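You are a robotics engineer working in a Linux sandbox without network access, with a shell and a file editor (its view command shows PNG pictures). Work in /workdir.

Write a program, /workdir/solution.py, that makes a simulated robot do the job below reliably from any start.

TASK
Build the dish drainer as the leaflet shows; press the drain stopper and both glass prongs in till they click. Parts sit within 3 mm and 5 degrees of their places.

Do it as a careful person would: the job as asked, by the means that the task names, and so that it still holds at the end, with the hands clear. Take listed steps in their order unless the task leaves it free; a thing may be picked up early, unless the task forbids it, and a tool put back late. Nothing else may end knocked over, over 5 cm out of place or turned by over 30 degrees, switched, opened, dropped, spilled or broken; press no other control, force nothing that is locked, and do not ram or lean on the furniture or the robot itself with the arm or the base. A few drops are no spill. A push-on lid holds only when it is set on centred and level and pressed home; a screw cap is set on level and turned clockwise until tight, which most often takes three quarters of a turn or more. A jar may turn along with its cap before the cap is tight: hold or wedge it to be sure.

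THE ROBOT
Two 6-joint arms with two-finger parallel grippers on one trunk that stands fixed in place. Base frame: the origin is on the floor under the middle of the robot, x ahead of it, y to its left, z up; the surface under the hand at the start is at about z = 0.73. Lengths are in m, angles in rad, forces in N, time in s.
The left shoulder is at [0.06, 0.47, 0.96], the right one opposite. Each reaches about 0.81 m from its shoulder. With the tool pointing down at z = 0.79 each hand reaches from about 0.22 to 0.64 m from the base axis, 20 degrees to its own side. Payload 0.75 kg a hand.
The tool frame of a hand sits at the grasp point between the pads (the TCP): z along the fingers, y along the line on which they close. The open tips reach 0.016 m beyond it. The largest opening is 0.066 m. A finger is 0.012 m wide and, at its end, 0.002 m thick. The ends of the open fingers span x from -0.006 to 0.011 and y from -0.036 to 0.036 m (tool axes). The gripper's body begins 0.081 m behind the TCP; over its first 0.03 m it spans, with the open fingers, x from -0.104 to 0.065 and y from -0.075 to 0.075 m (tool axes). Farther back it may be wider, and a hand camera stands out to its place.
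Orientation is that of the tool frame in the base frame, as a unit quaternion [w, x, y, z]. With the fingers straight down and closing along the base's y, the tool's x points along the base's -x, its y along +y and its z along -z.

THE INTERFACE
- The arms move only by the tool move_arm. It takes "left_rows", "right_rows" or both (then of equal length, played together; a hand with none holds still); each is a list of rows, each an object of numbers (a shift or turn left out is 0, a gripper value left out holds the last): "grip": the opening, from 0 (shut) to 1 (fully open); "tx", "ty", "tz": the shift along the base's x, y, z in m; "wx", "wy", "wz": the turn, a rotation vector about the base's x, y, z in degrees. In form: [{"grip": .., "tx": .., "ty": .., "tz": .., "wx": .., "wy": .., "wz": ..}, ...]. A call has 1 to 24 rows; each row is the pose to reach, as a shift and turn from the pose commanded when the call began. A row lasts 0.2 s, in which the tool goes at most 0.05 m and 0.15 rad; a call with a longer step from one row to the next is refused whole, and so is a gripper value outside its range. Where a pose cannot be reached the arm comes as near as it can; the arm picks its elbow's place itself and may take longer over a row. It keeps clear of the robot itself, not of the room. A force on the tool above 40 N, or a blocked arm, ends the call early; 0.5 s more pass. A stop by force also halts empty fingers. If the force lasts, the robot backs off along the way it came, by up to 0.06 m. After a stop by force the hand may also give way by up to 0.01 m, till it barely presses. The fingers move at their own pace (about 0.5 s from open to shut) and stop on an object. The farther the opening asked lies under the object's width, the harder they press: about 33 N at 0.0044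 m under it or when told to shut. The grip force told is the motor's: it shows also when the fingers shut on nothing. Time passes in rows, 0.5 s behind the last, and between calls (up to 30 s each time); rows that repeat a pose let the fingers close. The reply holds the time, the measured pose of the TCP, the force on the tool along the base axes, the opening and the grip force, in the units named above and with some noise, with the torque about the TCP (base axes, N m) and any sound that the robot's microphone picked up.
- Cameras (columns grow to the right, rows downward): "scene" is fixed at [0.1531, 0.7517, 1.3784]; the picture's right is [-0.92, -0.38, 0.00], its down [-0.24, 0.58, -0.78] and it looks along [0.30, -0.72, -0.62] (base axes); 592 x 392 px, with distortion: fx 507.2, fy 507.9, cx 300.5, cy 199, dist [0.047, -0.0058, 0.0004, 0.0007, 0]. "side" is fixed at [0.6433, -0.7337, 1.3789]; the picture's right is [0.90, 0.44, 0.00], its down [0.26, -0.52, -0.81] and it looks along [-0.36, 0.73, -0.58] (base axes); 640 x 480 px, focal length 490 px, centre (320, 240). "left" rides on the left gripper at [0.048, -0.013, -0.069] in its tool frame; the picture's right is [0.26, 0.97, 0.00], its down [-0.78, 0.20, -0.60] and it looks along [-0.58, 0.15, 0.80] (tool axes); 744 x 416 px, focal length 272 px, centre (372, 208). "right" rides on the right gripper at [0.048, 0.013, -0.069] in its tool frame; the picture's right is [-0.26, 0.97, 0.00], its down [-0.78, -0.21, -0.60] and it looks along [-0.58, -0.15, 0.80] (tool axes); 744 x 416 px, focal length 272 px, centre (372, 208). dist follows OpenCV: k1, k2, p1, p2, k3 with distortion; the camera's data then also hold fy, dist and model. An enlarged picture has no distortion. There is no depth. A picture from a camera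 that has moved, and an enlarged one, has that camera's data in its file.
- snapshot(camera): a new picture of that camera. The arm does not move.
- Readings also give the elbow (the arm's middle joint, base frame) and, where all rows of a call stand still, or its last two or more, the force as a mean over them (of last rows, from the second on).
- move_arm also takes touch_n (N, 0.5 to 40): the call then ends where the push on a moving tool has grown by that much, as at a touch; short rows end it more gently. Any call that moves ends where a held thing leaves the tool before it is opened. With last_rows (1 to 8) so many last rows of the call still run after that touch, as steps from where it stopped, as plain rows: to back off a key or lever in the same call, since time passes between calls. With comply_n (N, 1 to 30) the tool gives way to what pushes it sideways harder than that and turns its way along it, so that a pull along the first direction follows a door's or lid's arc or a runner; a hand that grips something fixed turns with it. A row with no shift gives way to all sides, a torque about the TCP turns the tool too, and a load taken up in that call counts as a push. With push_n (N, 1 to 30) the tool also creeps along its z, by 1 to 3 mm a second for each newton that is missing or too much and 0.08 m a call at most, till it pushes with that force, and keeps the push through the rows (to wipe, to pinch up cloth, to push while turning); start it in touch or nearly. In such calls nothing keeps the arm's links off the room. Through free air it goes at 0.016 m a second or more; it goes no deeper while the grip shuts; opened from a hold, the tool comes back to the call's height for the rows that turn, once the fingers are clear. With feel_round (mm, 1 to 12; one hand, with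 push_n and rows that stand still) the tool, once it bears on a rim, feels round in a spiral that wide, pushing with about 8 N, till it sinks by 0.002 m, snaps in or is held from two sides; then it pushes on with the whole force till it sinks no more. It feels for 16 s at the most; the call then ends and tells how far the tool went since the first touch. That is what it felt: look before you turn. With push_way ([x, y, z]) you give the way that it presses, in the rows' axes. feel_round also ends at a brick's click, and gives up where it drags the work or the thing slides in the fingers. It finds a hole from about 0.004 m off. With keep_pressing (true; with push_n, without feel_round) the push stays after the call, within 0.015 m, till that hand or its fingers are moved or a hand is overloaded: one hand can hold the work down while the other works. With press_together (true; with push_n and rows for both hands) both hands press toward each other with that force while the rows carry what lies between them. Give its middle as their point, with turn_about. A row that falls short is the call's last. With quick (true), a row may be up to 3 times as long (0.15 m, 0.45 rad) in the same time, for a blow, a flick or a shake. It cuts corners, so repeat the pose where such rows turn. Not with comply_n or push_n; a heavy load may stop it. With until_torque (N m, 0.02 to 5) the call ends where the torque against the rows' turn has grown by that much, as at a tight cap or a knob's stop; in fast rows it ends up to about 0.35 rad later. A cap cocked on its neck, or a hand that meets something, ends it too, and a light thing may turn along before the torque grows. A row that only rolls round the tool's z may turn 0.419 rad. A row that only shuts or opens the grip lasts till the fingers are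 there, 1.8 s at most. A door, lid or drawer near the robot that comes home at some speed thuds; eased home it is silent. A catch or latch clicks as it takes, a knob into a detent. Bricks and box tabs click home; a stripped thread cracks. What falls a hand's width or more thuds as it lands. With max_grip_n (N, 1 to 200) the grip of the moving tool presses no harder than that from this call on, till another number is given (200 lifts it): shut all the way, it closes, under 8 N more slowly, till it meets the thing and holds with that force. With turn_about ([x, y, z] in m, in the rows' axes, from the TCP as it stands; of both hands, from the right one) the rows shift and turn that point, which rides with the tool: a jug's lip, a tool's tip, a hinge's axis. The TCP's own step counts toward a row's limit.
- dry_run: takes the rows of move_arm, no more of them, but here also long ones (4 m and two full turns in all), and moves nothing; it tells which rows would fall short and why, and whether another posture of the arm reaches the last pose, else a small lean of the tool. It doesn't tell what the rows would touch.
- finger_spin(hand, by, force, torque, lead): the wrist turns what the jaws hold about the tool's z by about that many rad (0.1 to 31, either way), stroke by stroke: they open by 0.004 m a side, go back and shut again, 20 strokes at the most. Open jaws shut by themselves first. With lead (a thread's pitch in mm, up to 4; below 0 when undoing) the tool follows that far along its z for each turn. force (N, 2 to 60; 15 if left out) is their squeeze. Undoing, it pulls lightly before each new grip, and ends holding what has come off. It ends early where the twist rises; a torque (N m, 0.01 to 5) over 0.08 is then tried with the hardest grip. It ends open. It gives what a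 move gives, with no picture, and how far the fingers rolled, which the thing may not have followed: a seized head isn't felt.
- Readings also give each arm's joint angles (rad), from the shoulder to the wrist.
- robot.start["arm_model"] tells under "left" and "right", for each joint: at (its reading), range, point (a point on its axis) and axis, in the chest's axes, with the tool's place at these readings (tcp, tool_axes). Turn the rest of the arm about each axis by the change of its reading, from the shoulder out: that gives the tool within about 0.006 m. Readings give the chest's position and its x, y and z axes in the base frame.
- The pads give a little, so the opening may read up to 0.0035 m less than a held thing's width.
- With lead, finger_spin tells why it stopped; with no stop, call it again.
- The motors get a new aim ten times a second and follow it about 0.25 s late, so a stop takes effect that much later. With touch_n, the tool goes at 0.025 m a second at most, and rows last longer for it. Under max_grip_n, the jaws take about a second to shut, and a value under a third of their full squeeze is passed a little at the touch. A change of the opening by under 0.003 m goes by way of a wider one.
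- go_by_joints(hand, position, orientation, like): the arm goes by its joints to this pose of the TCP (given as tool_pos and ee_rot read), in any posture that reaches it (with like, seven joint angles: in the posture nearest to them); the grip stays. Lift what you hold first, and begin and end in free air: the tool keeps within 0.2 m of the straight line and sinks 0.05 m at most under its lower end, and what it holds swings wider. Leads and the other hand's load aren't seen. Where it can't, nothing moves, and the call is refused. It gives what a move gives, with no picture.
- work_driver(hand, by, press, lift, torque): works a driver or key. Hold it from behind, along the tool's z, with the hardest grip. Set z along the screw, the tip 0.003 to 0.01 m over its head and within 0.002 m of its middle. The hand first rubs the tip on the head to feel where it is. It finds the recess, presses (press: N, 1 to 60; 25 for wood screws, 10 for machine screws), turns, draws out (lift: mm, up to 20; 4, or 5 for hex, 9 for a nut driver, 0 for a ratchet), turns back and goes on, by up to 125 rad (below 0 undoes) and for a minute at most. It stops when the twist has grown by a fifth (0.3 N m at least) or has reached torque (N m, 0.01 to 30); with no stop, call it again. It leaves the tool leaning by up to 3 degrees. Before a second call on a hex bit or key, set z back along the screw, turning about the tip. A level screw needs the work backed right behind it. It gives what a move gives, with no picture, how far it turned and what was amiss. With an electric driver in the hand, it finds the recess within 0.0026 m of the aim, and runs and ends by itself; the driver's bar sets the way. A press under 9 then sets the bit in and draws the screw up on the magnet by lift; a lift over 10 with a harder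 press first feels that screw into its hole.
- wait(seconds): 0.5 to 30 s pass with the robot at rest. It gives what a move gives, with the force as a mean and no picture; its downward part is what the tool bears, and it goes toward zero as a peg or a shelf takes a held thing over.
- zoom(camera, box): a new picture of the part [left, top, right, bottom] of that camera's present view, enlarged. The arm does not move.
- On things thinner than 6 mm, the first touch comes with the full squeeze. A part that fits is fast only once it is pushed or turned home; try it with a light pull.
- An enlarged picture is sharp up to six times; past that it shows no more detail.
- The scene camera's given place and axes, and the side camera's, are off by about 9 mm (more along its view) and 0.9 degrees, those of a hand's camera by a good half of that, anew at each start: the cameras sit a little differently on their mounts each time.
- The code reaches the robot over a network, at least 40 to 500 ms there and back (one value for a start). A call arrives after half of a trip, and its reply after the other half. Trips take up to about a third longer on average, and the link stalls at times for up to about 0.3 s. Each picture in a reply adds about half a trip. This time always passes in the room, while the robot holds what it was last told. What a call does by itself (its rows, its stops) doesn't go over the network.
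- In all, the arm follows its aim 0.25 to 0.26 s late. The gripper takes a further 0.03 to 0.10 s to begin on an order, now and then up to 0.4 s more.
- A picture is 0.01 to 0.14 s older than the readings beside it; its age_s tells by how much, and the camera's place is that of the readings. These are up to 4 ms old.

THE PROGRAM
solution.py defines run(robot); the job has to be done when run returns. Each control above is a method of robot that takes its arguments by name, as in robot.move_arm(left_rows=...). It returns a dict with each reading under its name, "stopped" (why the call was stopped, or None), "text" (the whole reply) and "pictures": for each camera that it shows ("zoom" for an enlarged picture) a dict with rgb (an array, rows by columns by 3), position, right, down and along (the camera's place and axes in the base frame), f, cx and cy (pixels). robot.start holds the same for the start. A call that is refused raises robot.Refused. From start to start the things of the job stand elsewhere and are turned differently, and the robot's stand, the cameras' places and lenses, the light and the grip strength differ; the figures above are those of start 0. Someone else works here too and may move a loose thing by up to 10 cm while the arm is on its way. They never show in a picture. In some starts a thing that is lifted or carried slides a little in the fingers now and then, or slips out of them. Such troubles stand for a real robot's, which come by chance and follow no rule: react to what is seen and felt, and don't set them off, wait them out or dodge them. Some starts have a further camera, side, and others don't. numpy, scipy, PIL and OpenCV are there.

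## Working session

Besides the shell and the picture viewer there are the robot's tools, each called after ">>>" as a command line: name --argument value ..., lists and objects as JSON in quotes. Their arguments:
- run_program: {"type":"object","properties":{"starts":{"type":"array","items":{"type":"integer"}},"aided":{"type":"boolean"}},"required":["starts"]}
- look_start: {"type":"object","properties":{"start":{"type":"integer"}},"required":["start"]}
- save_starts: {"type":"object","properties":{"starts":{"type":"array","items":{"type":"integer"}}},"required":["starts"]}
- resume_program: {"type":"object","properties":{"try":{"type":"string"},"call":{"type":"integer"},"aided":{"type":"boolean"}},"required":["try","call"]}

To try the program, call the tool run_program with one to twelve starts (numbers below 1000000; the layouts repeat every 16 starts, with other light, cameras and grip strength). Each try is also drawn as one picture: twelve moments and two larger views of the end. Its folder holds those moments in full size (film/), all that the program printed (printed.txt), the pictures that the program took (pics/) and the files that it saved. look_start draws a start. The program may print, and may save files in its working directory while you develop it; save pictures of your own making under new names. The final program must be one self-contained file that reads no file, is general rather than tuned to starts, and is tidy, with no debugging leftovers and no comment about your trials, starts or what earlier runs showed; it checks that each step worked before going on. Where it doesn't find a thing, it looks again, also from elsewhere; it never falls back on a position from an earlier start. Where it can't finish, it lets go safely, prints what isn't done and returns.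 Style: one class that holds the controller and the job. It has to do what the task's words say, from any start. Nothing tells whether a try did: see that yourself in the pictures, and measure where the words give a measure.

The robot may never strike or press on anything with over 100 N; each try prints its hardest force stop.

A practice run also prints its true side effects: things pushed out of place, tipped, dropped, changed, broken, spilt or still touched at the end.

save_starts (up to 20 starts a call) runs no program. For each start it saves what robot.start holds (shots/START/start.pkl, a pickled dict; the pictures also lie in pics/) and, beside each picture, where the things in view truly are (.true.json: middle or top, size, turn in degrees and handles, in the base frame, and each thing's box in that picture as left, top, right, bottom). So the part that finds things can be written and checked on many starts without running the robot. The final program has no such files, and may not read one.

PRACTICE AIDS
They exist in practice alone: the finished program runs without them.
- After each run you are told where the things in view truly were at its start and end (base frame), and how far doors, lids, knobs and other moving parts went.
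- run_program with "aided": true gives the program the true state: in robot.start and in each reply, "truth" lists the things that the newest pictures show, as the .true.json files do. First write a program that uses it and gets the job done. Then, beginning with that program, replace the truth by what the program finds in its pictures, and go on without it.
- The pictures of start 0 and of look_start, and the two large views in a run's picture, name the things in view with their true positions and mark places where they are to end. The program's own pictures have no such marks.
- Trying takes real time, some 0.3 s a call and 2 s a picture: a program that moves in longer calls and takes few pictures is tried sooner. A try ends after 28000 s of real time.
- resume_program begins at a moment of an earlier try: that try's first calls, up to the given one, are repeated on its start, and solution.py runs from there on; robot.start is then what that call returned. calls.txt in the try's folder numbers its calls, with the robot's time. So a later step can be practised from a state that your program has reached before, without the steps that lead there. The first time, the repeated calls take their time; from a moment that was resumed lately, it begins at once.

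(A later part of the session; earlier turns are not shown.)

```bash
cd /workdir; ls; ls runs | tail -20; wc -l src/*.py; cat runs/031_start209/log.txt | cut -c1-220 | head -150
```

```text
dev
mk.sh
mont.py
pics
runs
shots
solution.py
src
start0
tmp
028_start94
029_start65
029_start68
029_start70
029_start73
030_start200
030_start201
030_start202
030_start203
030_start204
030_start205
030_start206
030_start207
030_start208
030_start209
030_start210
030_start211
031_start203
031_start209
031_start210
   441 src/a_geo.py
   187 src/b_vis.py
   439 src/c_est.py
   247 src/d_move.py
   215 src/e_plan.py
   492 src/f_job.py
  2021 total
12 13s find base True [0.206 -0.193 0.730] 90 table 
12 13s find hoop holder True [0.593 0.366 0.730] 96 table 
12 13s find prong holder False prf:0.47/177 prf:0.46/158 prf:0.04/83 prf:0.03/76 prf:0.06/89 prf:0.05/81 prf:0.47/160 prf:0.28/124 prh:0.40/110 prh:0.71/79 prf:0.05/84 prf:0.00/17
12 13s find divider rack False dif:0.16/167 dif:0.24/154 dif:0.10/44 dif:0.04/38 dih:0.40/142 dif:0.41/36 dih:0.25/58 dif:0.00/25 dif:0.26/208 dif:0.18/173 dif:0.02/38 dif:0.03/40
12 13s find rail True [0.334 0.175 0.730] 81 table err [319.2 224.1 0.0] tilt 0.0/0
12 13s find rail False raf:0.37/293 raf:0.32/254 raf:0.08/157 raf:0.13/129 raf:0.14/224 raf:0.16/206 rah:0.19/161 rah:0.15/101 rah:0.04/256 raf:0.84/272 rah:0.10/246
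12 13s find stopper False
12 13s find cup True [0.748 0.143 0.730] 145 table 
24 34s find prong holder False prf:0.02/79 prh:0.45/65 prf:0.01/56 prh:0.51/49 prf:0.17/73 prh:0.00/27 prf:0.05/87 prh:0.03/39 prf:0.15/75 prf:0.05/79 prh:0.22/151 prh:0.23/176
24 34s find divider rack False dih:0.05/218 dif:0.27/182 dih:0.06/182 dif:0.29/113 dih:0.27/84 dif:0.40/55 dih:0.25/65 dif:0.43/34 dih:0.30/190 dih:0.32/198 dif:0.19/177 dih:0.49/73
24 34s find rail False raf:0.17/225 raf:0.31/244 raf:0.14/228 raf:0.15/201 rah:0.21/156 rah:0.19/120 raf:0.13/188 raf:0.03/126 raf:0.19/185 rah:0.10/213 rah:0.13/229 raf:0.12/195
24 34s find stopper False
36 51s find stopper False
48 67s find stopper True [0.347 -0.335 0.730] 24 table 
48 67s PICK stopper R0/0 real 96
50 74s   confirm stopper True [0.7 14.7 -0.1][-0.0 0.0 -1.1] sth:0.68/215
52 76s   confirm stopper True [2.2 1.7 -0.1][-0.0 0.0 0.6] sth:0.63/212 sth:0.63/212
53 78s     steer [0.0 1.3 -0.5][-0.3 -0.0 -0.2] push None F [-12 -7 3]
55 80s     steer [1.6 1.2 1.2][0.4 -0.1 0.0] push None F [4 3 7]
57 83s   grip 0.0000 0.0127
59 86s   held  sth:0.60/179 inhand [-1.0 -0.1 -1.2][0.4 0.0 0.0] err [335.4 212.7 -0.3] tilt 0.5/1
59 86s PLACE stopper right [110 -74 10]
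62 100s   watch left True cam-target [111 292 121]
64 100s   confirm base False [0.0 0.0 0.0][0.0 0.0 0.0] baf:0.20/202 bah:0.27/220 bah:0.27/220 baf:0.19/204
64 100s FAILED the base is not where it was
65 103s   watch left True cam-target [45 371 166]
68 110s   watch left False cam-target [107 599 361]
69 112s   watch left False cam-target [107 599 362]
71 114s   watch left False cam-target [107 599 363]
72 116s   watch left False cam-target [107 599 363]
73 116s find base False baf:0.21/328 baf:0.26/254 baf:0.21/226 baf:0.23/232
79 124s find base True [0.525 0.033 0.730] -89 table 
80 124s   held  sth:0.59/179 inhand [-0.1 0.0 -0.1][-0.1 -0.2 0.0] err [27.5 -7.8 -1.4] tilt 1.0/3
80 124s PLACE stopper right [350 -319 0]
82 134s   watch left True cam-target [-136 294 243]
84 134s   held [1.4 0.4 209.6][-1.0 -1.0 0.3] sth:0.62/179 stf:0.32/61 inhand [0.1 0.0 -0.1][-0.1 -0.0 0.0] err [15.8 -10.1 -0.9] tilt 1.4/1
88 145s   grip 0.0360 0.0357
90 150s   watch right True cam-target [-126 -26 305]
92 154s   watch right True cam-target [25 -133 293]
94 156s   watch left True cam-target [-112 241 203]
95 156s find stopper True [0.343 -0.325 0.730] 39 table err [5.9 -14.2 0.5] tilt 0.0/0
96 165s   watch right True cam-target [-80 -16 185]
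98 169s   watch right True cam-target [-39 77 177]
100 171s   watch left True cam-target [-135 289 252]
101 171s find stopper True [0.344 -0.323 0.730] 36 table err [7.0 -11.7 0.5] tilt 0.0/0
101 171s PICK stopper R5/0 real 255
103 180s   confirm stopper True [-0.4 0.8 -0.0][-0.0 0.0 -0.1] sth:0.71/214
105 182s   confirm stopper True [0.4 0.7 0.0][-0.0 0.0 0.3] sth:0.67/212
106 183s     steer [0.7 -0.2 0.4][-0.0 -0.5 -0.1] push None F [4 2 7]
108 186s     steer [-2.8 -1.2 -0.8][0.1 0.6 -0.1] push None F [-10 -6 7]
109 187s     steer [-0.4 -0.3 -0.4][-0.2 0.1 -0.1] push None F [-8 -5 5]
111 189s   grip 0.0000 0.0124
113 192s   held  sth:0.65/178 inhand [-0.5 -0.1 -1.4][0.3 -0.2 -0.0] err [7.2 -10.8 0.0] tilt 0.7/0
113 192s PLACE stopper right [350 -319 0]
115 199s   watch left True cam-target [-114 244 204]
117 199s   held [2.5 1.1 151.3][-0.8 0.2 0.4] sth:0.58/176 stf:0.70/70 inhand [0.1 -0.0 -0.4][0.1 -0.5 -0.0] err [4.9 -8.1 0.8] tilt 0.8/1
120 207s   grip 0.0360 0.0357
122 212s   watch right True cam-target [-131 -26 301]
124 218s   watch right True cam-target [29 -131 295]
125 218s   watch left True cam-target [-110 240 176]
126 218s find stopper True [0.348 -0.316 0.731] 21 table err [3.2 -7.0 0.5] tilt 0.0/0
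127 225s   watch right True cam-target [-75 -37 185]
130 232s   watch right True cam-target [-38 78 179]
132 234s   watch left True cam-target [-134 291 251]
133 234s find stopper True [0.349 -0.316 0.731] 25 table err [4.0 -7.1 0.5] tilt 0.0/0
133 234s PICK stopper R0/0 real 342
135 243s   confirm stopper True [-0.5 0.4 0.1][-0.0 0.0 -0.3] sth:0.67/225
137 245s   confirm stopper True [0.2 0.1 0.0][-0.0 0.0 0.6] sth:0.66/211 sth:0.66/211
138 246s     steer [-2.0 -0.4 0.2][-0.4 -0.1 -0.0] push None F [1 -0 6]
140 249s     steer [0.3 -0.8 0.7][0.3 0.0 -0.0] push None F [-6 -2 6]
142 251s   grip 0.0000 0.0124
144 254s   held  sth:0.60/178 inhand [-0.5 -0.2 -1.0][0.4 0.0 0.0] err [3.8 -6.5 0.2] tilt 0.6/0
144 254s PLACE stopper right [350 -319 0]
146 260s   watch left True cam-target [-115 244 201]
148 260s   held [2.7 4.1 206.6][-0.4 -0.4 -0.0] sth:0.59/179 stf:0.84/84 inhand [0.0 0.0 -0.3][0.2 -0.6 0.0] err [2.8 -3.8 0.1] tilt 0.5/0
152 271s   grip 0.0360 0.0357
154 276s   watch right True cam-target [-128 -25 304]
156 280s   watch right True cam-target [27 -132 294]
157 280s   watch left True cam-target [-110 245 186]
158 280s find stopper True [0.347 -0.321 0.731] 36 table err [1.0 -3.7 0.5] tilt 0.0/0
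159 287s   watch right True cam-target [-73 -39 184]
162 294s   watch right True cam-target [-40 77 179]
164 296s   watch left True cam-target [-133 289 251]
165 296s find stopper True [0.348 -0.321 0.731] 35 table err [2.2 -4.4 0.5] tilt 0.0/0
165 296s PICK stopper R0/0 real 434
167 304s   confirm stopper True [-0.2 0.4 0.1][-0.0 0.0 -0.2] sth:0.67/225
169 306s   confirm stopper False [0.0 0.0 0.0][0.0 0.0 0.0] sth:0.01/211 sth:0.01/211
171 309s   grip 0.0360 0.0357
172 311s FAILED the stopper is not where it was
173 314s   watch right True cam-target [-130 -24 304]
176 321s   watch right True cam-target [11 135 292]
177 321s   watch left True cam-target [-135 290 256]
178 321s find stopper True [0.329 -0.414 0.731] 35 table err [2.0 -4.6 0.5] tilt 0.0/0
179 328s   watch right True cam-target [-63 -34 163]
181 333s   watch right True cam-target [-36 75 178]
183 335s   watch left True cam-target [-48 310 125]
184 335s find stopper True [0.326 -0.412 0.731] 33 table err [-1.3 -2.0 0.5] tilt 0.0/0
184 335s PICK stopper R0/0 real 488
188 352s   confirm stopper True [1.2 1.1 0.0][-0.0 0.0 -1.0] sth:0.68/221
190 354s   confirm stopper True [-0.2 0.2 0.0][-0.0 0.0 0.6] sth:0.67/213
191 356s     steer [-0.1 0.4 0.7][-0.4 0.0 -0.0] push None F [3 0 7]
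193 359s     steer [-0.1 -0.3 -0.1][0.0 -0.1 0.1] push None F [5 2 7]
195 361s   grip 0.0000 0.0127
197 364s   held  sth:0.54/177 inhand [-1.2 -0.2 -1.2][0.7 -0.3 -0.0] err [-0.9 -1.5 0.3] tilt 1.3/2
197 364s PLACE stopper right [350 -319 0]
200 376s   watch left True cam-target [-112 239 203]
202 376s   held [1.4 0.9 200.9][-1.2 2.1 0.2] sth:0.55/177 stf:0.80/71 inhand [0.0 0.0 -0.2][0.1 -0.6 0.0] err [3.1 -1.7 0.4] tilt 2.4/3
206 387s   grip 0.0360 0.0357
208 392s   watch right True cam-target [-116 -58 305]
210 398s   watch right True cam-target [59 -120 292]
211 398s   watch left True cam-target [-112 240 193]
212 398s find stopper True [0.347 -0.320 0.731] 31 table err [1.0 -2.4 0.5] tilt 0.0/0
213 407s   watch right True cam-target [-73 -39 187]
216 414s   watch right True cam-target [-38 78 177]
218 416s   watch left True cam-target [-138 291 254]
219 416s find stopper True [0.348 -0.321 0.731] 38 table err [2.0 -4.3 0.5] tilt 0.0/0
219 416s PICK stopper R0/0 real 589
221 424s   confirm stopper True [-0.3 0.7 0.1][-0.0 0.0 -0.2] sth:0.65/227 sth:0.65/227
223 426s   confirm stopper True [0.0 -0.2 -0.0][-0.0 -0.0 0.8] sth:0.66/212 sth:0.66/212
224 428s     steer [-1.2 -1.2 -2.3][-0.4 0.3 -0.4] push None F [-11 -6 6]
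226 430s     steer [0.4 0.4 0.7][0.2 0.2 -0.3] push None F [0 -1 7]
228 433s   grip 0.0000 0.0124
230 435s   held  sth:0.58/180 inhand [-0.2 0.1 -1.3][-0.3 0.0 0.0] err [1.9 -3.3 -0.0] tilt 0.9/1
230 435s PLACE stopper right [350 -319 0]
233 448s   watch left True cam-target [-112 244 204]
235 448s   held [-0.9 -0.5 207.1][-0.6 1.9 0.1] sth:0.51/182 stf:0.84/79 inhand [0.5 -0.0 -0.7][0.2 0.2 0.0] err [2.6 -2.1 -0.4] tilt 2.0/2
239 459s   grip 0.0360 0.0357
241 466s   watch right True cam-target [-98 -85 306]
243 470s   watch right True cam-target [59 -120 292]
244 470s   watch left True cam-target [-112 244 190]
245 470s find stopper True [0.350 -0.318 0.731] 26 table err [-0.5 -1.4 0.5] tilt 0.0/0
246 479s   watch right True cam-target [-73 -39 186]
248 482s   watch right True cam-target [-97 49 129]
250 484s   watch left True cam-target [-133 289 250]
251 484s find stopper True [0.350 -0.320 0.731] 26 table err [0.3 -3.7 0.5] tilt 0.0/0
251 484s PICK stopper R0/0 real 679
253 491s   confirm stopper True [-0.0 1.2 -0.0][-0.0 0.0 0.4] sth:0.67/222
255 493s   confirm stopper True [-0.0 -0.2 0.1][-0.0 0.0 -0.2] sth:0.62/212 sth:0.62/212
256 494s     steer [0.4 0.2 -1.0][0.1 -0.2 0.3] push None F [5 2 6]
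258 497s     steer [-0.4 -0.1 -0.1][0.3 -0.4 -0.2] push None F [4 2 7]
260 499s   grip 0.0000 0.0127
262 502s   held  sth:0.59/178 inhand [-0.4 -0.0 -1.2][0.1 -0.4 0.0] err [0.5 -2.5 -0.3] tilt 0.3/1
262 502s PLACE stopper right [350 -319 0]
264 508s   watch left True cam-target [-115 246 204]
266 508s   held [2.7 1.4 203.0][0.0 0.1 0.2] sth:0.60/179 stf:0.82/72 inhand [0.1 0.0 -0.2][0.1 0.0 0.1] err [1.7 -0.4 -0.5] tilt 0.1/1
270 518s   grip 0.0360 0.0357
272 524s   watch right True cam-target [-128 -25 304]
274 528s   watch right True cam-target [27 -132 293]
276 529s   watch left True cam-target [-112 240 204]
277 529s find stopper True [0.348 -0.319 0.731] 36 table err [-0.2 -1.2 0.5] tilt 0.0/0
```

```bash
cd /workdir; cat src/c_est.py
```

```text
class DrainerBuilder:
    """The controller of both arms and the job."""

    # Standard deviations: joint zeros and sag; what they leave unexplained at a posture; camera mount.
    JOINT_SD = np.r_[np.array([0.7, 0.8, 1, 1.5, 2, 2.5]) * DEG, 0.03, 0.05, 0.15, 0.15]
    DRIFT_SD = np.r_[[1.2 * MM] * 3, [0.3 * DEG] * 3]
    MOUNT_SD = np.r_[3.5 * MM, 3.5 * MM, 7 * MM, [0.4 * DEG] * 3]
    # A seat that costs more than EASY calls for a slide of the base; beyond HOPELESS, a hold is of no use.
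    EASY = 1.3
    HOPELESS = 9
    # So many steps may pass without another part going in; a seat is granted so many slides and fillings.
    PATIENCE = 24
    SLIDES = 2
    FILLS = 3
    REVIEWS = 9
    RIM_OPENING = 0.016

    def __init__(self, robot):
        self.robot = robot
        self.random = np.random.default_rng(0)
        self.meshes = all_meshes()
        self.x, self.P = np.zeros(0), np.zeros((0, 0))
        self.view_slots = [self.new_slot(np.zeros(6)) for _ in range(16)]
        self.table = Record(kind='table', parent=None, rel=flat(z=TABLE), slot=self.new_slot([0, 0, 2 * MM, 0, 0, 0]))
        self.things = []
        self.fixtures = [TABLE_BOX, TRUNK_BOX]
        self.base = self.new_thing('base')
        for kind in ('hoop holder', 'prong holder', 'divider rack', 'rail', 'rail', 'stopper', 'cup'):
            self.new_thing(kind)
        self.first_place = None
        self.seats = seats_on(self.base, STEPS)
        self.holds = {kind: all_holds(kind, self.meshes[kind]) for kind in HOLDS}
        self.heard = ''
        self.reviews, self.finished = 0, False
        self.arms = [self.new_arm('left', 1), self.new_arm('right', -1)]
        self.take_readings(robot.start)
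        for arm in self.arms:
            arm.command = arm.q.copy()
            arm.camera = Record(kind='camera', parent=arm, slot=self.new_slot(self.MOUNT_SD),
                                rel=inverse(arm.read) @ camera_pose(robot.start['pictures'][arm.name]))

    # ------------------------------------------------------------ what is where

    def new_slot(self, sd):
        """Adds unknowns to the filter."""
        slot = slice(len(self.x), len(self.x) + len(sd))
        self.x, self.P = np.pad(self.x, (0, len(sd))), np.pad(self.P, (0, len(sd)))
        self.loosen(slot, sd)
        return slot

    def loosen(self, slot, sd, keep=1.0, about=None):
        """Keeps a share of what the filter knows in a slot and adds new uncertainty, given in the axes about."""
        spread = np.diag(sd) if about is None else adjoint(about) * sd
        self.x[slot] *= keep
        self.P[slot] *= keep
        self.P[:, slot] *= keep
        self.P[slot, slot] += spread @ spread.T

    def new_arm(self, name, side):
        shoulder = np.add(self.robot.start['arm_model'][name]['point'][1], self.robot.start['chest position'])
        return Record(kind='arm', name=name, side=side, shoulder=shoulder, q=None, lead=np.zeros(6),
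                      held=None, tool=None, failed=[],
                      joint_slot=self.new_slot(self.JOINT_SD), drift_slot=self.new_slot(self.DRIFT_SD))

    def new_thing(self, kind, home=None):
        thing = Record(kind=kind, mesh=self.meshes[kind], parent=None, rel=np.eye(4), slot=self.new_slot(np.zeros(6)),
                       stocked=bool(home), home=home, seat=None, lost_at=None, handled=False, tries=0)
        self.things.append(thing)
        for place in seats_on(thing, STOCK.get(kind, [])):
            along = 3 * MM if place.kind == 'divider' else MM
            self.put(self.new_thing(place.kind, place), thing, place.rel, [along, MM, 0.5 * MM] + [DEG] * 3)
        return thing

    def other(self, arm):
        return self.arms[arm is self.arms[0]]

    def free_arms(self):
        return [arm for arm in self.arms if not arm.held]

    def is_held(self, thing):
        return any(arm.held is thing for arm in self.arms)

    def take_readings(self, reply):
        for arm in self.arms:
            w, *xyz = reply[arm.name + '_ee_rot']
            arm.read = frame(reply[arm.name + '_tool_pos'], Rotation.from_quat([*xyz, w]).as_matrix())
            arm.opening = reply[arm.name + '_grip_width']
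            q = joints_for(arm.shoulder, arm.read)
            if arm.q is not None:
                keep = np.exp(-norm((q - arm.q) * [1, 1, 1, 0.5, 0.5, 0.3]) / 1.5)
                self.loosen(arm.drift_slot, self.DRIFT_SD * np.sqrt(1 - keep ** 2), keep)
            arm.q = q
        self.heard += str(reply.get('heard', ''))

    def tool_chain(self, arm, q):
        """The true tool pose at the joint readings q, and how it moves with the filter's unknowns."""
        T, axes, places = forward(arm.shoulder, q)
        weight_at = (T[:3, 3] + places[3]) / 2
        torque = (axes * np.cross(weight_at - places, [0, 0, -1])).sum(1)
        bending = np.c_[np.eye(6), np.diag(torque)[:, 1:5]]
        G = np.zeros((6, len(self.x)))
        G[:, arm.joint_slot] = np.c_[np.cross(places, axes), axes].T @ bending
        T = forward(arm.shoulder, q + bending @ self.x[arm.joint_slot])[0]
        return self.link(T, G, arm.drift_slot)

    def link(self, T, G, slot):
        T = T @ frame(self.x[slot][:3], rot(self.x[slot][3:]))
        G[:, slot] = adjoint(T)
        return T, G

    def chain(self, body, view=None):
        """Pose of a thing or a tool (as it was in a view), and how it moves with the filter's unknowns."""
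        if body is None:
            return np.eye(4), np.zeros((6, len(self.x)))
        if body.kind == 'arm':
            T, G = self.tool_chain(body, view.q[body.name] if view else body.q)
            return self.link(T, G, view.slot) if view and body is view.arm else (T, G)
        T, G = self.chain(body.parent, view)
        return self.link(T @ body.rel, G, body.slot) if body.slot else (T @ body.rel, G)

    def pose(self, body, view=None):
        return self.chain(body, view)[0]

    def put(self, thing, parent, rel, sd):
        """Gives a thing a new place, forgetting the old one."""
        thing.parent, thing.rel = parent, rel
        self.loosen(thing.slot, sd, keep=0)

    def hand_over(self, thing, parent, sd):
        """Lets a thing ride on another body from now on, staying where it is."""
        (T, G), (Tp, Gp) = self.chain(thing), self.chain(parent)
        A = np.eye(len(self.x))
        A[thing.slot] = adjoint(inverse(T)) @ (G - Gp)
        self.P = A @ self.P @ A.T
        self.x[thing.slot] = 0
        thing.parent, thing.rel = parent, inverse(Tp) @ T
        self.loosen(thing.slot, sd)

    def slide_sd(self, T, shift, turn):
        """Uncertainty, in its own axes, of a thing that can slide and spin on a level surface."""
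        up = np.abs(T[2, :3])
        return np.r_[0.05 * MM + shift * np.sqrt(np.maximum(1 - up ** 2, 0)), 0.02 * DEG + turn * up]

    def family(self, thing):
        return [thing] + [t for child in self.things if child.parent is thing for t in self.family(child)]

    def root(self, thing):
        return self.root(thing.parent) if any(thing.parent is t for t in self.things) else thing

    def located(self):
        roots = [t for t in self.things if t.parent and t.parent.kind in ('table', 'arm')]
        return [t for root in roots for t in self.family(root)]

    # ------------------------------------------------------------ seeing

    def new_view(self, arm, picture, blur=1.0):
        slot = self.view_slots.pop(0)
        self.view_slots.append(slot)
        self.loosen(slot, blur * np.r_[[0.15 * MM] * 3, [0.05 * DEG] * 3], keep=0)
        q = {a.name: a.q for a in self.arms}
        q[arm.name] = joints_for(arm.shoulder, camera_pose(picture) @ inverse(arm.camera.rel))
        fingers = Record(kind='fingers', mesh=finger_mesh(arm.opening), parent=arm, rel=np.eye(4), slot=None)
        return Record(arm=arm, slot=slot, q=q, camera=arm.camera, fingers=fingers,
                      image=picture['rgb'].astype('f4'), size=np.array(picture['rgb'].shape[1::-1]), f=picture['f'],
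                      centre=np.array([picture['cx'], picture['cy']]) - 0.5, layers=None)

    def snapshot(self, arm, blur=1.0):
        return self.new_view(arm, self.robot.snapshot(camera=arm.name)['pictures'][arm.name], blur)

    def close_up(self, arm, points):
        """An enlarged picture that takes in the given points."""
        lens = self.robot.start['pictures'][arm.name]
        X = carry(inverse(self.pose(arm.camera)), points)
        uv = project(Record(f=lens['f'], centre=np.array([lens['cx'], lens['cy']])), X)
        size = np.array(lens['rgb'].shape[1::-1])
        half = size * np.clip(((np.ptp(uv, axis=0) + 16) / size).max(), 0.2, 1) / 2
        if half[0] > 0.42 * size[0]:
            return self.snapshot(arm)
        middle = np.clip((uv.min(0) + uv.max(0)) / 2, half, size - half)
        box = [int(v) for v in np.r_[middle - half, middle + half]]
        return self.new_view(arm, self.robot.zoom(camera=arm.name, box=box)['pictures']['zoom'])

    def scene(self, view):
        """All models with their poses in a view's camera axes, and the way up in those axes."""
        W = inverse(self.pose(view.camera, view))
        scene = [(t.mesh, W @ self.pose(t, view)) for t in self.located() + [view.fingers]]
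        far = self.other(view.arm)
        if far.held:
            scene.append((finger_mesh(far.opening), W @ self.pose(far)))
        return scene, W[:3, 2]

    def fit(self, view, thing):
        """Fits a thing's edges in a view and, if enough of them are there, tells the filter.

        Returns the share of the edge points that were found, and their number.
        """
        prior, support, count, shrink = self.x.copy(), 0.0, 0, 1.0
        for _ in range(4):
            (C, Gc), (T, G) = self.chain(view.camera, view), self.chain(thing, view)
            H = adjoint(inverse(T)) @ (G - Gc)
            S = H @ self.P @ H.T + 1e-12 * np.eye(6)
            points = contour(view, thing.mesh, inverse(C) @ T, *self.scene(view))
            if points is None:
                self.x = prior
                return 0.0, count
            J, mean, stiffness = points.J, H @ (prior - self.x), np.linalg.inv(S)
            spread = np.minimum(np.sqrt(((J @ S) * J).sum(1)), 30) * shrink
            noise = np.hypot(0.6, 0.12 * MM * view.f / points.depth)
            offsets, merit = edges_across(view, points, 4 + 3 * np.percentile(spread, 80))
            step = np.zeros(6)
            if shrink == 1 and spread.mean() > 1.5:
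                step = self.best_guess(J, S, offsets, merit, np.hypot(0.3 * spread, 1))
            for scale in (0.6, 0.45, 0.3, 0.2, 0.15, 0.1, 0.07):
                width = np.hypot(scale * spread, 1.2 * noise)
                found, trust = match(offsets, merit, J @ step, width)
                weight = trust / width ** 2 * min(0.3, 50 / len(J))
                information = (J.T * weight) @ J
                step = np.linalg.solve(information + stiffness, J.T @ (weight * found) + stiffness @ mean)
            gain = self.P @ H.T @ stiffness
            self.x = prior + gain @ (step - mean)
            support, count = np.average(trust, weights=np.where(points.either, 0.3, 1)), len(J)
            if spread.mean() < 2.5 and np.abs(J @ step).mean() < 1.5:
                break
            shrink *= 0.3
        if support < 0.45:
            self.x = prior
        else:
            self.P = self.P - gain @ (S - np.linalg.inv(information + stiffness)) @ gain.T
            self.P = (self.P + self.P.T) / 2
        return support, count

    def best_guess(self, J, S, offsets, merit, width):
        """Of many likely small motions of a model, the one that lays most of its contour on edges."""
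        few = slice(None, None, max(1, len(J) // 70))
        root = np.linalg.cholesky(S)
        draws = np.vstack([np.zeros(6), 1.2 * self.random.normal(size=(700, 6))])
        for _ in range(3):
            miss = (offsets[few] - (draws @ (J[few] @ root).T)[:, :, None]) / width[few, None]
            score = (merit[few] / (1 + 0.5 * miss ** 2)).max(2).mean(1) - 0.002 * (draws ** 2).sum(1)
            best = draws[np.argsort(-score)[:8]]
            draws = np.vstack([best, np.repeat(best, 30, 0) + 0.3 * self.random.normal(size=(240, 6))])
        return root @ best[0]

    def fit_all(self, views, things):
        """Fits things in views; returns the share of all their edge points that were found."""
        for thing in things:
            # A hoop may tip in its holes at any time.
            if thing.kind == 'hoop' and thing is not self.root(thing):
                self.loosen(slice(thing.slot.start + 4, thing.slot.start + 5), [2 * DEG], keep=0)
        results = np.reshape([self.fit(view, thing) for thing in things for view in views], (-1, 2))
        return results.prod(1).sum() / max(results[:, 1].sum(), 25)

    def calibrate(self, view):
        """Finds how a camera sits on its hand from the outline of the open fingers."""
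        # A haze over the picture hides the faint edges within that outline.
        hazy, slot, outcomes = Record(**dict(vars(view), image=view.image + 150)), view.camera.slot, []
        for guess in product((-4, 4), (-4, 4), (-14, -5, 5, 14)):
            self.loosen(slot, self.MOUNT_SD, keep=0)
            self.x[slot][:3] = np.multiply(guess, MM)
            outcomes.append((self.fit(hazy, view.fingers)[0], self.x.copy(), self.P.copy()))
        _, self.x, self.P = max(outcomes, key=lambda outcome: outcome[0])

    def covered(self, view, things, margin):
        """The pixels on some things or within a margin of them."""
        W, mask = inverse(self.pose(view.camera, view)), np.zeros(view.image.shape[:2], np.uint8)
        for thing in things:
            corners = carry(W @ self.pose(thing, view), thing.mesh.V)[thing.mesh.F]
            for triangle in project(view, corners[corners[..., 2].max(1) > 0]):
                cv2.fillConvexPoly(mask, np.clip(triangle, -5000, 5000).astype(np.int32), 1)
        return cv2.dilate(mask, np.ones((2 * margin + 1,) * 2)) > 0

    def layers_of(self, view):
        if view.layers is None:
            view.layers = colour_layers(view, self.covered(view, [view.fingers], 4))
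        return view.layers

    def layers_at(self, views, height):
        """The views' colour layers laid on a level plane."""
        total = 0
        for view in views:
            X = carry(inverse(self.pose(view.camera, view)), np.dstack([GRID, np.full(GRID.shape[:2], TABLE + height)]))
            total = total + cv2.remap(self.layers_of(view), project(view, X).astype('f4'), None, cv2.INTER_LINEAR)
        return total[..., :-1] / np.maximum(total[..., -1:], 0.7)

    def open_cells(self, near):
        """The cells to search: those near a point, if one is given, but for the ones under the leaflet."""
        cells = np.ones(GRID.shape[:2], bool) if near is None else norm(GRID - near[:2]) < 0.16
        if self.first_place is not None:
            cells &= np.abs(GRID - self.first_place[:2, 3] - [0.35, 0]).max(2) > 0.21
        return cells

    def candidates(self, thing, views, near):
        """Poses on the table, best first, at which the colours suit a standing thing."""
        self.put(thing, self.table, np.eye(4), np.zeros(6))
        patches = {}
        for member in self.family(thing):
            corners = carry(inverse(self.pose(self.table)) @ self.pose(member), member.mesh.V)[member.mesh.F]
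            for index, paints in enumerate(LAYERS):
                if set(paints) & set(member.mesh.paint):
                    patches.setdefault(index, []).extend(corners[np.isin(member.mesh.paint, paints)])
        thing.parent = None
        yaws = np.arange(0, 360, 5 if thing.mesh.half.max() > 0.06 else 12) * DEG
        scores = np.ones((len(yaws),) + GRID.shape[:2], 'f4')
        for index, patch in patches.items():
            patch = np.array(patch)
            layer = self.layers_at(views, patch[..., 2].max() - 5 * MM)[..., index].copy()
            area = np.cross(patch[:, 1] - patch[:, 0], patch[:, 2] - patch[:, 0])[:, 2]
            patch = patch[area > 0.02 * area.max()]
            for k, yaw in enumerate(yaws):
                scores[k] *= 0.1 + np.maximum(footprint_score(layer, carry(flat(yaw=yaw), patch)[..., :2]), 0)
        best = scores.max(0) ** (1 / len(patches)) - 0.1
        best[~self.open_cells(near)] = 0
        for T, half in [self.box(known) for known in self.located() if known.parent is self.table]:
            best[box_distance(np.dstack([GRID, np.full(best.shape, T[2, 3])]), (T, half)) < 8 * MM] = 0
        found = []
        while len(found) < 4 and best.max() > max(0.08, 0.5 * found[0][0] if found else 0):
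            cell = np.unravel_index(best.argmax(), best.shape)
            found.append((best[cell], flat(*GRID[cell], 0, yaws[scores[(slice(None), *cell)].argmax()])))
            best[norm(GRID - GRID[cell]) < 0.7 * thing.mesh.half.max() + 0.01] = 0
        return found

    def trial(self, thing, views, parent, rel, sd, score=0.0):
        """How well a guess at a thing's place suits the views, and what the filter would know with it."""
        before = self.x.copy(), self.P.copy()
        self.put(thing, parent, rel, sd)
        support = self.fit_all(self.clearest(views, thing), self.family(thing))
        outcome = Record(support=support, merit=support + score, parent=parent, rel=rel, x=self.x, P=self.P)
        thing.parent, (self.x, self.P) = None, before
        return outcome

    def standing_trials(self, thing, views, near):
        guesses = self.candidates(thing, views, near)
        if thing is self.base:
            guesses = [(score, rel @ flat(yaw=turn)) for score, rel in guesses[:2] for turn in (0, np.pi)]
        sd = self.slide_sd(np.eye(4), 5 * MM, min(4 * MM / thing.mesh.half.max(), 8 * DEG))
        return [self.trial(thing, views, self.table, rel, sd, score) for score, rel in guesses]

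    def clues(self, view, paint):
        """A view's edge layers and the layer of a paint, saying nothing where known things of that paint are."""
        layers = self.layers_of(view)
        clues = np.dstack([edge_layers(view), cv2.dilate(layers[..., LAYERS.index([paint])], np.ones((3, 3)))])
        blind = self.covered(view, [t for t in self.located() if paint in t.mesh.paint], 2) | (layers[..., -1] == 0)
        blind[[0, -1]] = blind[:, [0, -1]] = True
        clues[blind] = [0] * 8 + [0.3]
        return clues

    def climb(self, poses, score):
        """Improves the best of many poses by random steps; returns a few unlike ones with their scores."""
        poses = poses[np.argsort(-score(poses))]
        for count in np.geomspace(60, 6, 24).astype(int):
            shape = (count, 24, 6)
            steps = self.random.standard_t(2, shape) * (self.random.random(shape) < 0.35) * np.sqrt(count / 60)
            steps[:, 0] = 0
            brood = np.array([[T @ frame(step[:3] * 4 * MM, rot(step[3:] * 14 * DEG)) for step in row]
                              for T, row in zip(poses, steps)])
            scores = score(brood.reshape(-1, 4, 4)).reshape(count, -1)
            poses, scores = brood[np.arange(count), scores.argmax(1)], scores.max(1)
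            alike = cdist(*[(poses[:, :3, 2:] * [0.04, 1]).reshape(count, -1)] * 2) < 0.012
            order = np.argsort((alike & (scores > scores[:, None])).sum(1) * 3 / count - scores)
            poses, scores = poses[order], scores[order]
        return poses, scores

    def fallen_trials(self, part, views, near):
        """Trials of a part that may lie any way up, beginning with random poses on spots of its colour."""
        self.fit_all(views, self.located())
        paint = TELLTALE[part.kind]
        outline = outline_of(part.mesh, paint)
        sights = [(view, self.clues(view, paint), inverse(self.pose(view.camera, view))) for view in views]
        cells = GRID[self.open_cells(near)]
        spots = np.vstack([np.c_[cells, np.full(len(cells), TABLE + z)] for z in np.arange(0.003, 0.15, 0.006)])
        colour = sum(clues[(*pixel_of(view, carry(W, spots)), 8)] - 0.3 for view, clues, W in sights)
        if colour.max(initial=0) < 0.5:
            return []

        def score(poses):
            sunk = np.maximum(TABLE - 4 * MM - carry(poses, outline.points[::4])[..., 2].min(1), 0)
            # A rail looks the same upside down.
            inverted = (part.kind == 'rail') & (poses[:, 2, 2] < -0.1)
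            return sum(likeness(view, clues, outline, W @ poses) for view, clues, W in sights) - 30 * sunk - inverted

        spots = self.random.choice(spots[colour > 0.7 * colour.max()], 4000)
        turns = Rotation.from_quat(self.random.normal(size=(len(spots), 4))).as_matrix()
        poses, scores = self.climb(np.array([frame(*guess) for guess in zip(spots, turns)]), score)
        sd = [2 * MM] * 3 + [min(2 * MM / part.mesh.half.max(), 6 * DEG)] * 3
        return [self.trial(part, views, self.table, inverse(self.pose(self.table)) @ T @ frame(-outline.middle), sd,
                           0.5 * score / len(views)) for T, score in zip(poses, scores)]

    def seated_trials(self, part, views, near):
        """Trials of a part in its holder and in the free seats near a point."""
        seats = [part.home] if part.stocked else []
        if near is not None and self.base.parent:
            seats += [seat for seat in self.waiting()
                      if seat.kind == part.kind and norm(self.seat_pose(seat)[:2, 3] - near[:2]) < 0.05]
        return [self.trial(part, views, seat.parent, seat.rel, k * np.r_[2 * MM, MM, MM, [2 * DEG] * 3], -0.02 * k)
                for seat in seats for k in (1, 3)]

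    def find(self, thing, views, near=None):
        """Searches views for a thing, near a point or all over the table. One that was handled may have fallen over."""
        last_seen = thing.rel
        rounds = [self.seated_trials(thing, views, near)]
        if not thing.stocked:
            rounds.append(self.standing_trials(thing, views, near))
        if thing.handled and thing.kind in TELLTALE:
            rounds.append(self.fallen_trials(thing, views, near))
        best, thing.rel = None, last_seen
        for trials in rounds:
            better = [trial for trial in trials if trial.support > (best.support + 0.04 if best else 0.45)]
            best = max(better, key=lambda trial: trial.merit, default=best)
        if best:
            thing.parent, thing.rel, self.x, self.P = best.parent, best.rel, best.x, best.P
            thing.lost_at = None
        if self.base.parent and self.first_place is None:
            self.note_surroundings()
        return bool(best)

    def note_surroundings(self):
        """Marks the space behind the base, where the leaflet leans, as one to keep out of."""
        self.first_place = frame(self.pose(self.base)[:3, 3])
        leaflet = self.first_place @ frame((0.13, 0, 0), rot((0, 30 * DEG, 0))) @ frame((0.05, 0, 0.155))
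        self.fixtures.append((leaflet, np.array([0.05, 0.22, 0.155])))

    def clearest(self, views, thing):
        """The views that show most of a thing, two of each hand at the most."""
        shown = []
        for view in views:
            M = inverse(self.pose(view.camera, view)) @ self.pose(thing, view)
            points = contour(view, thing.mesh, M, *self.scene(view))
            if points is not None:
                shown.append((len(points.uv), view))
        shown.sort(key=lambda s: -s[0])
        best = []
        for count, view in shown:
            if count > 0.4 * shown[0][0] and sum(v.arm is view.arm for v in best) < 2:
                best.append(view)
        return best

    def box(self, thing):
        return self.pose(thing) @ frame(thing.mesh.middle), thing.mesh.half
```

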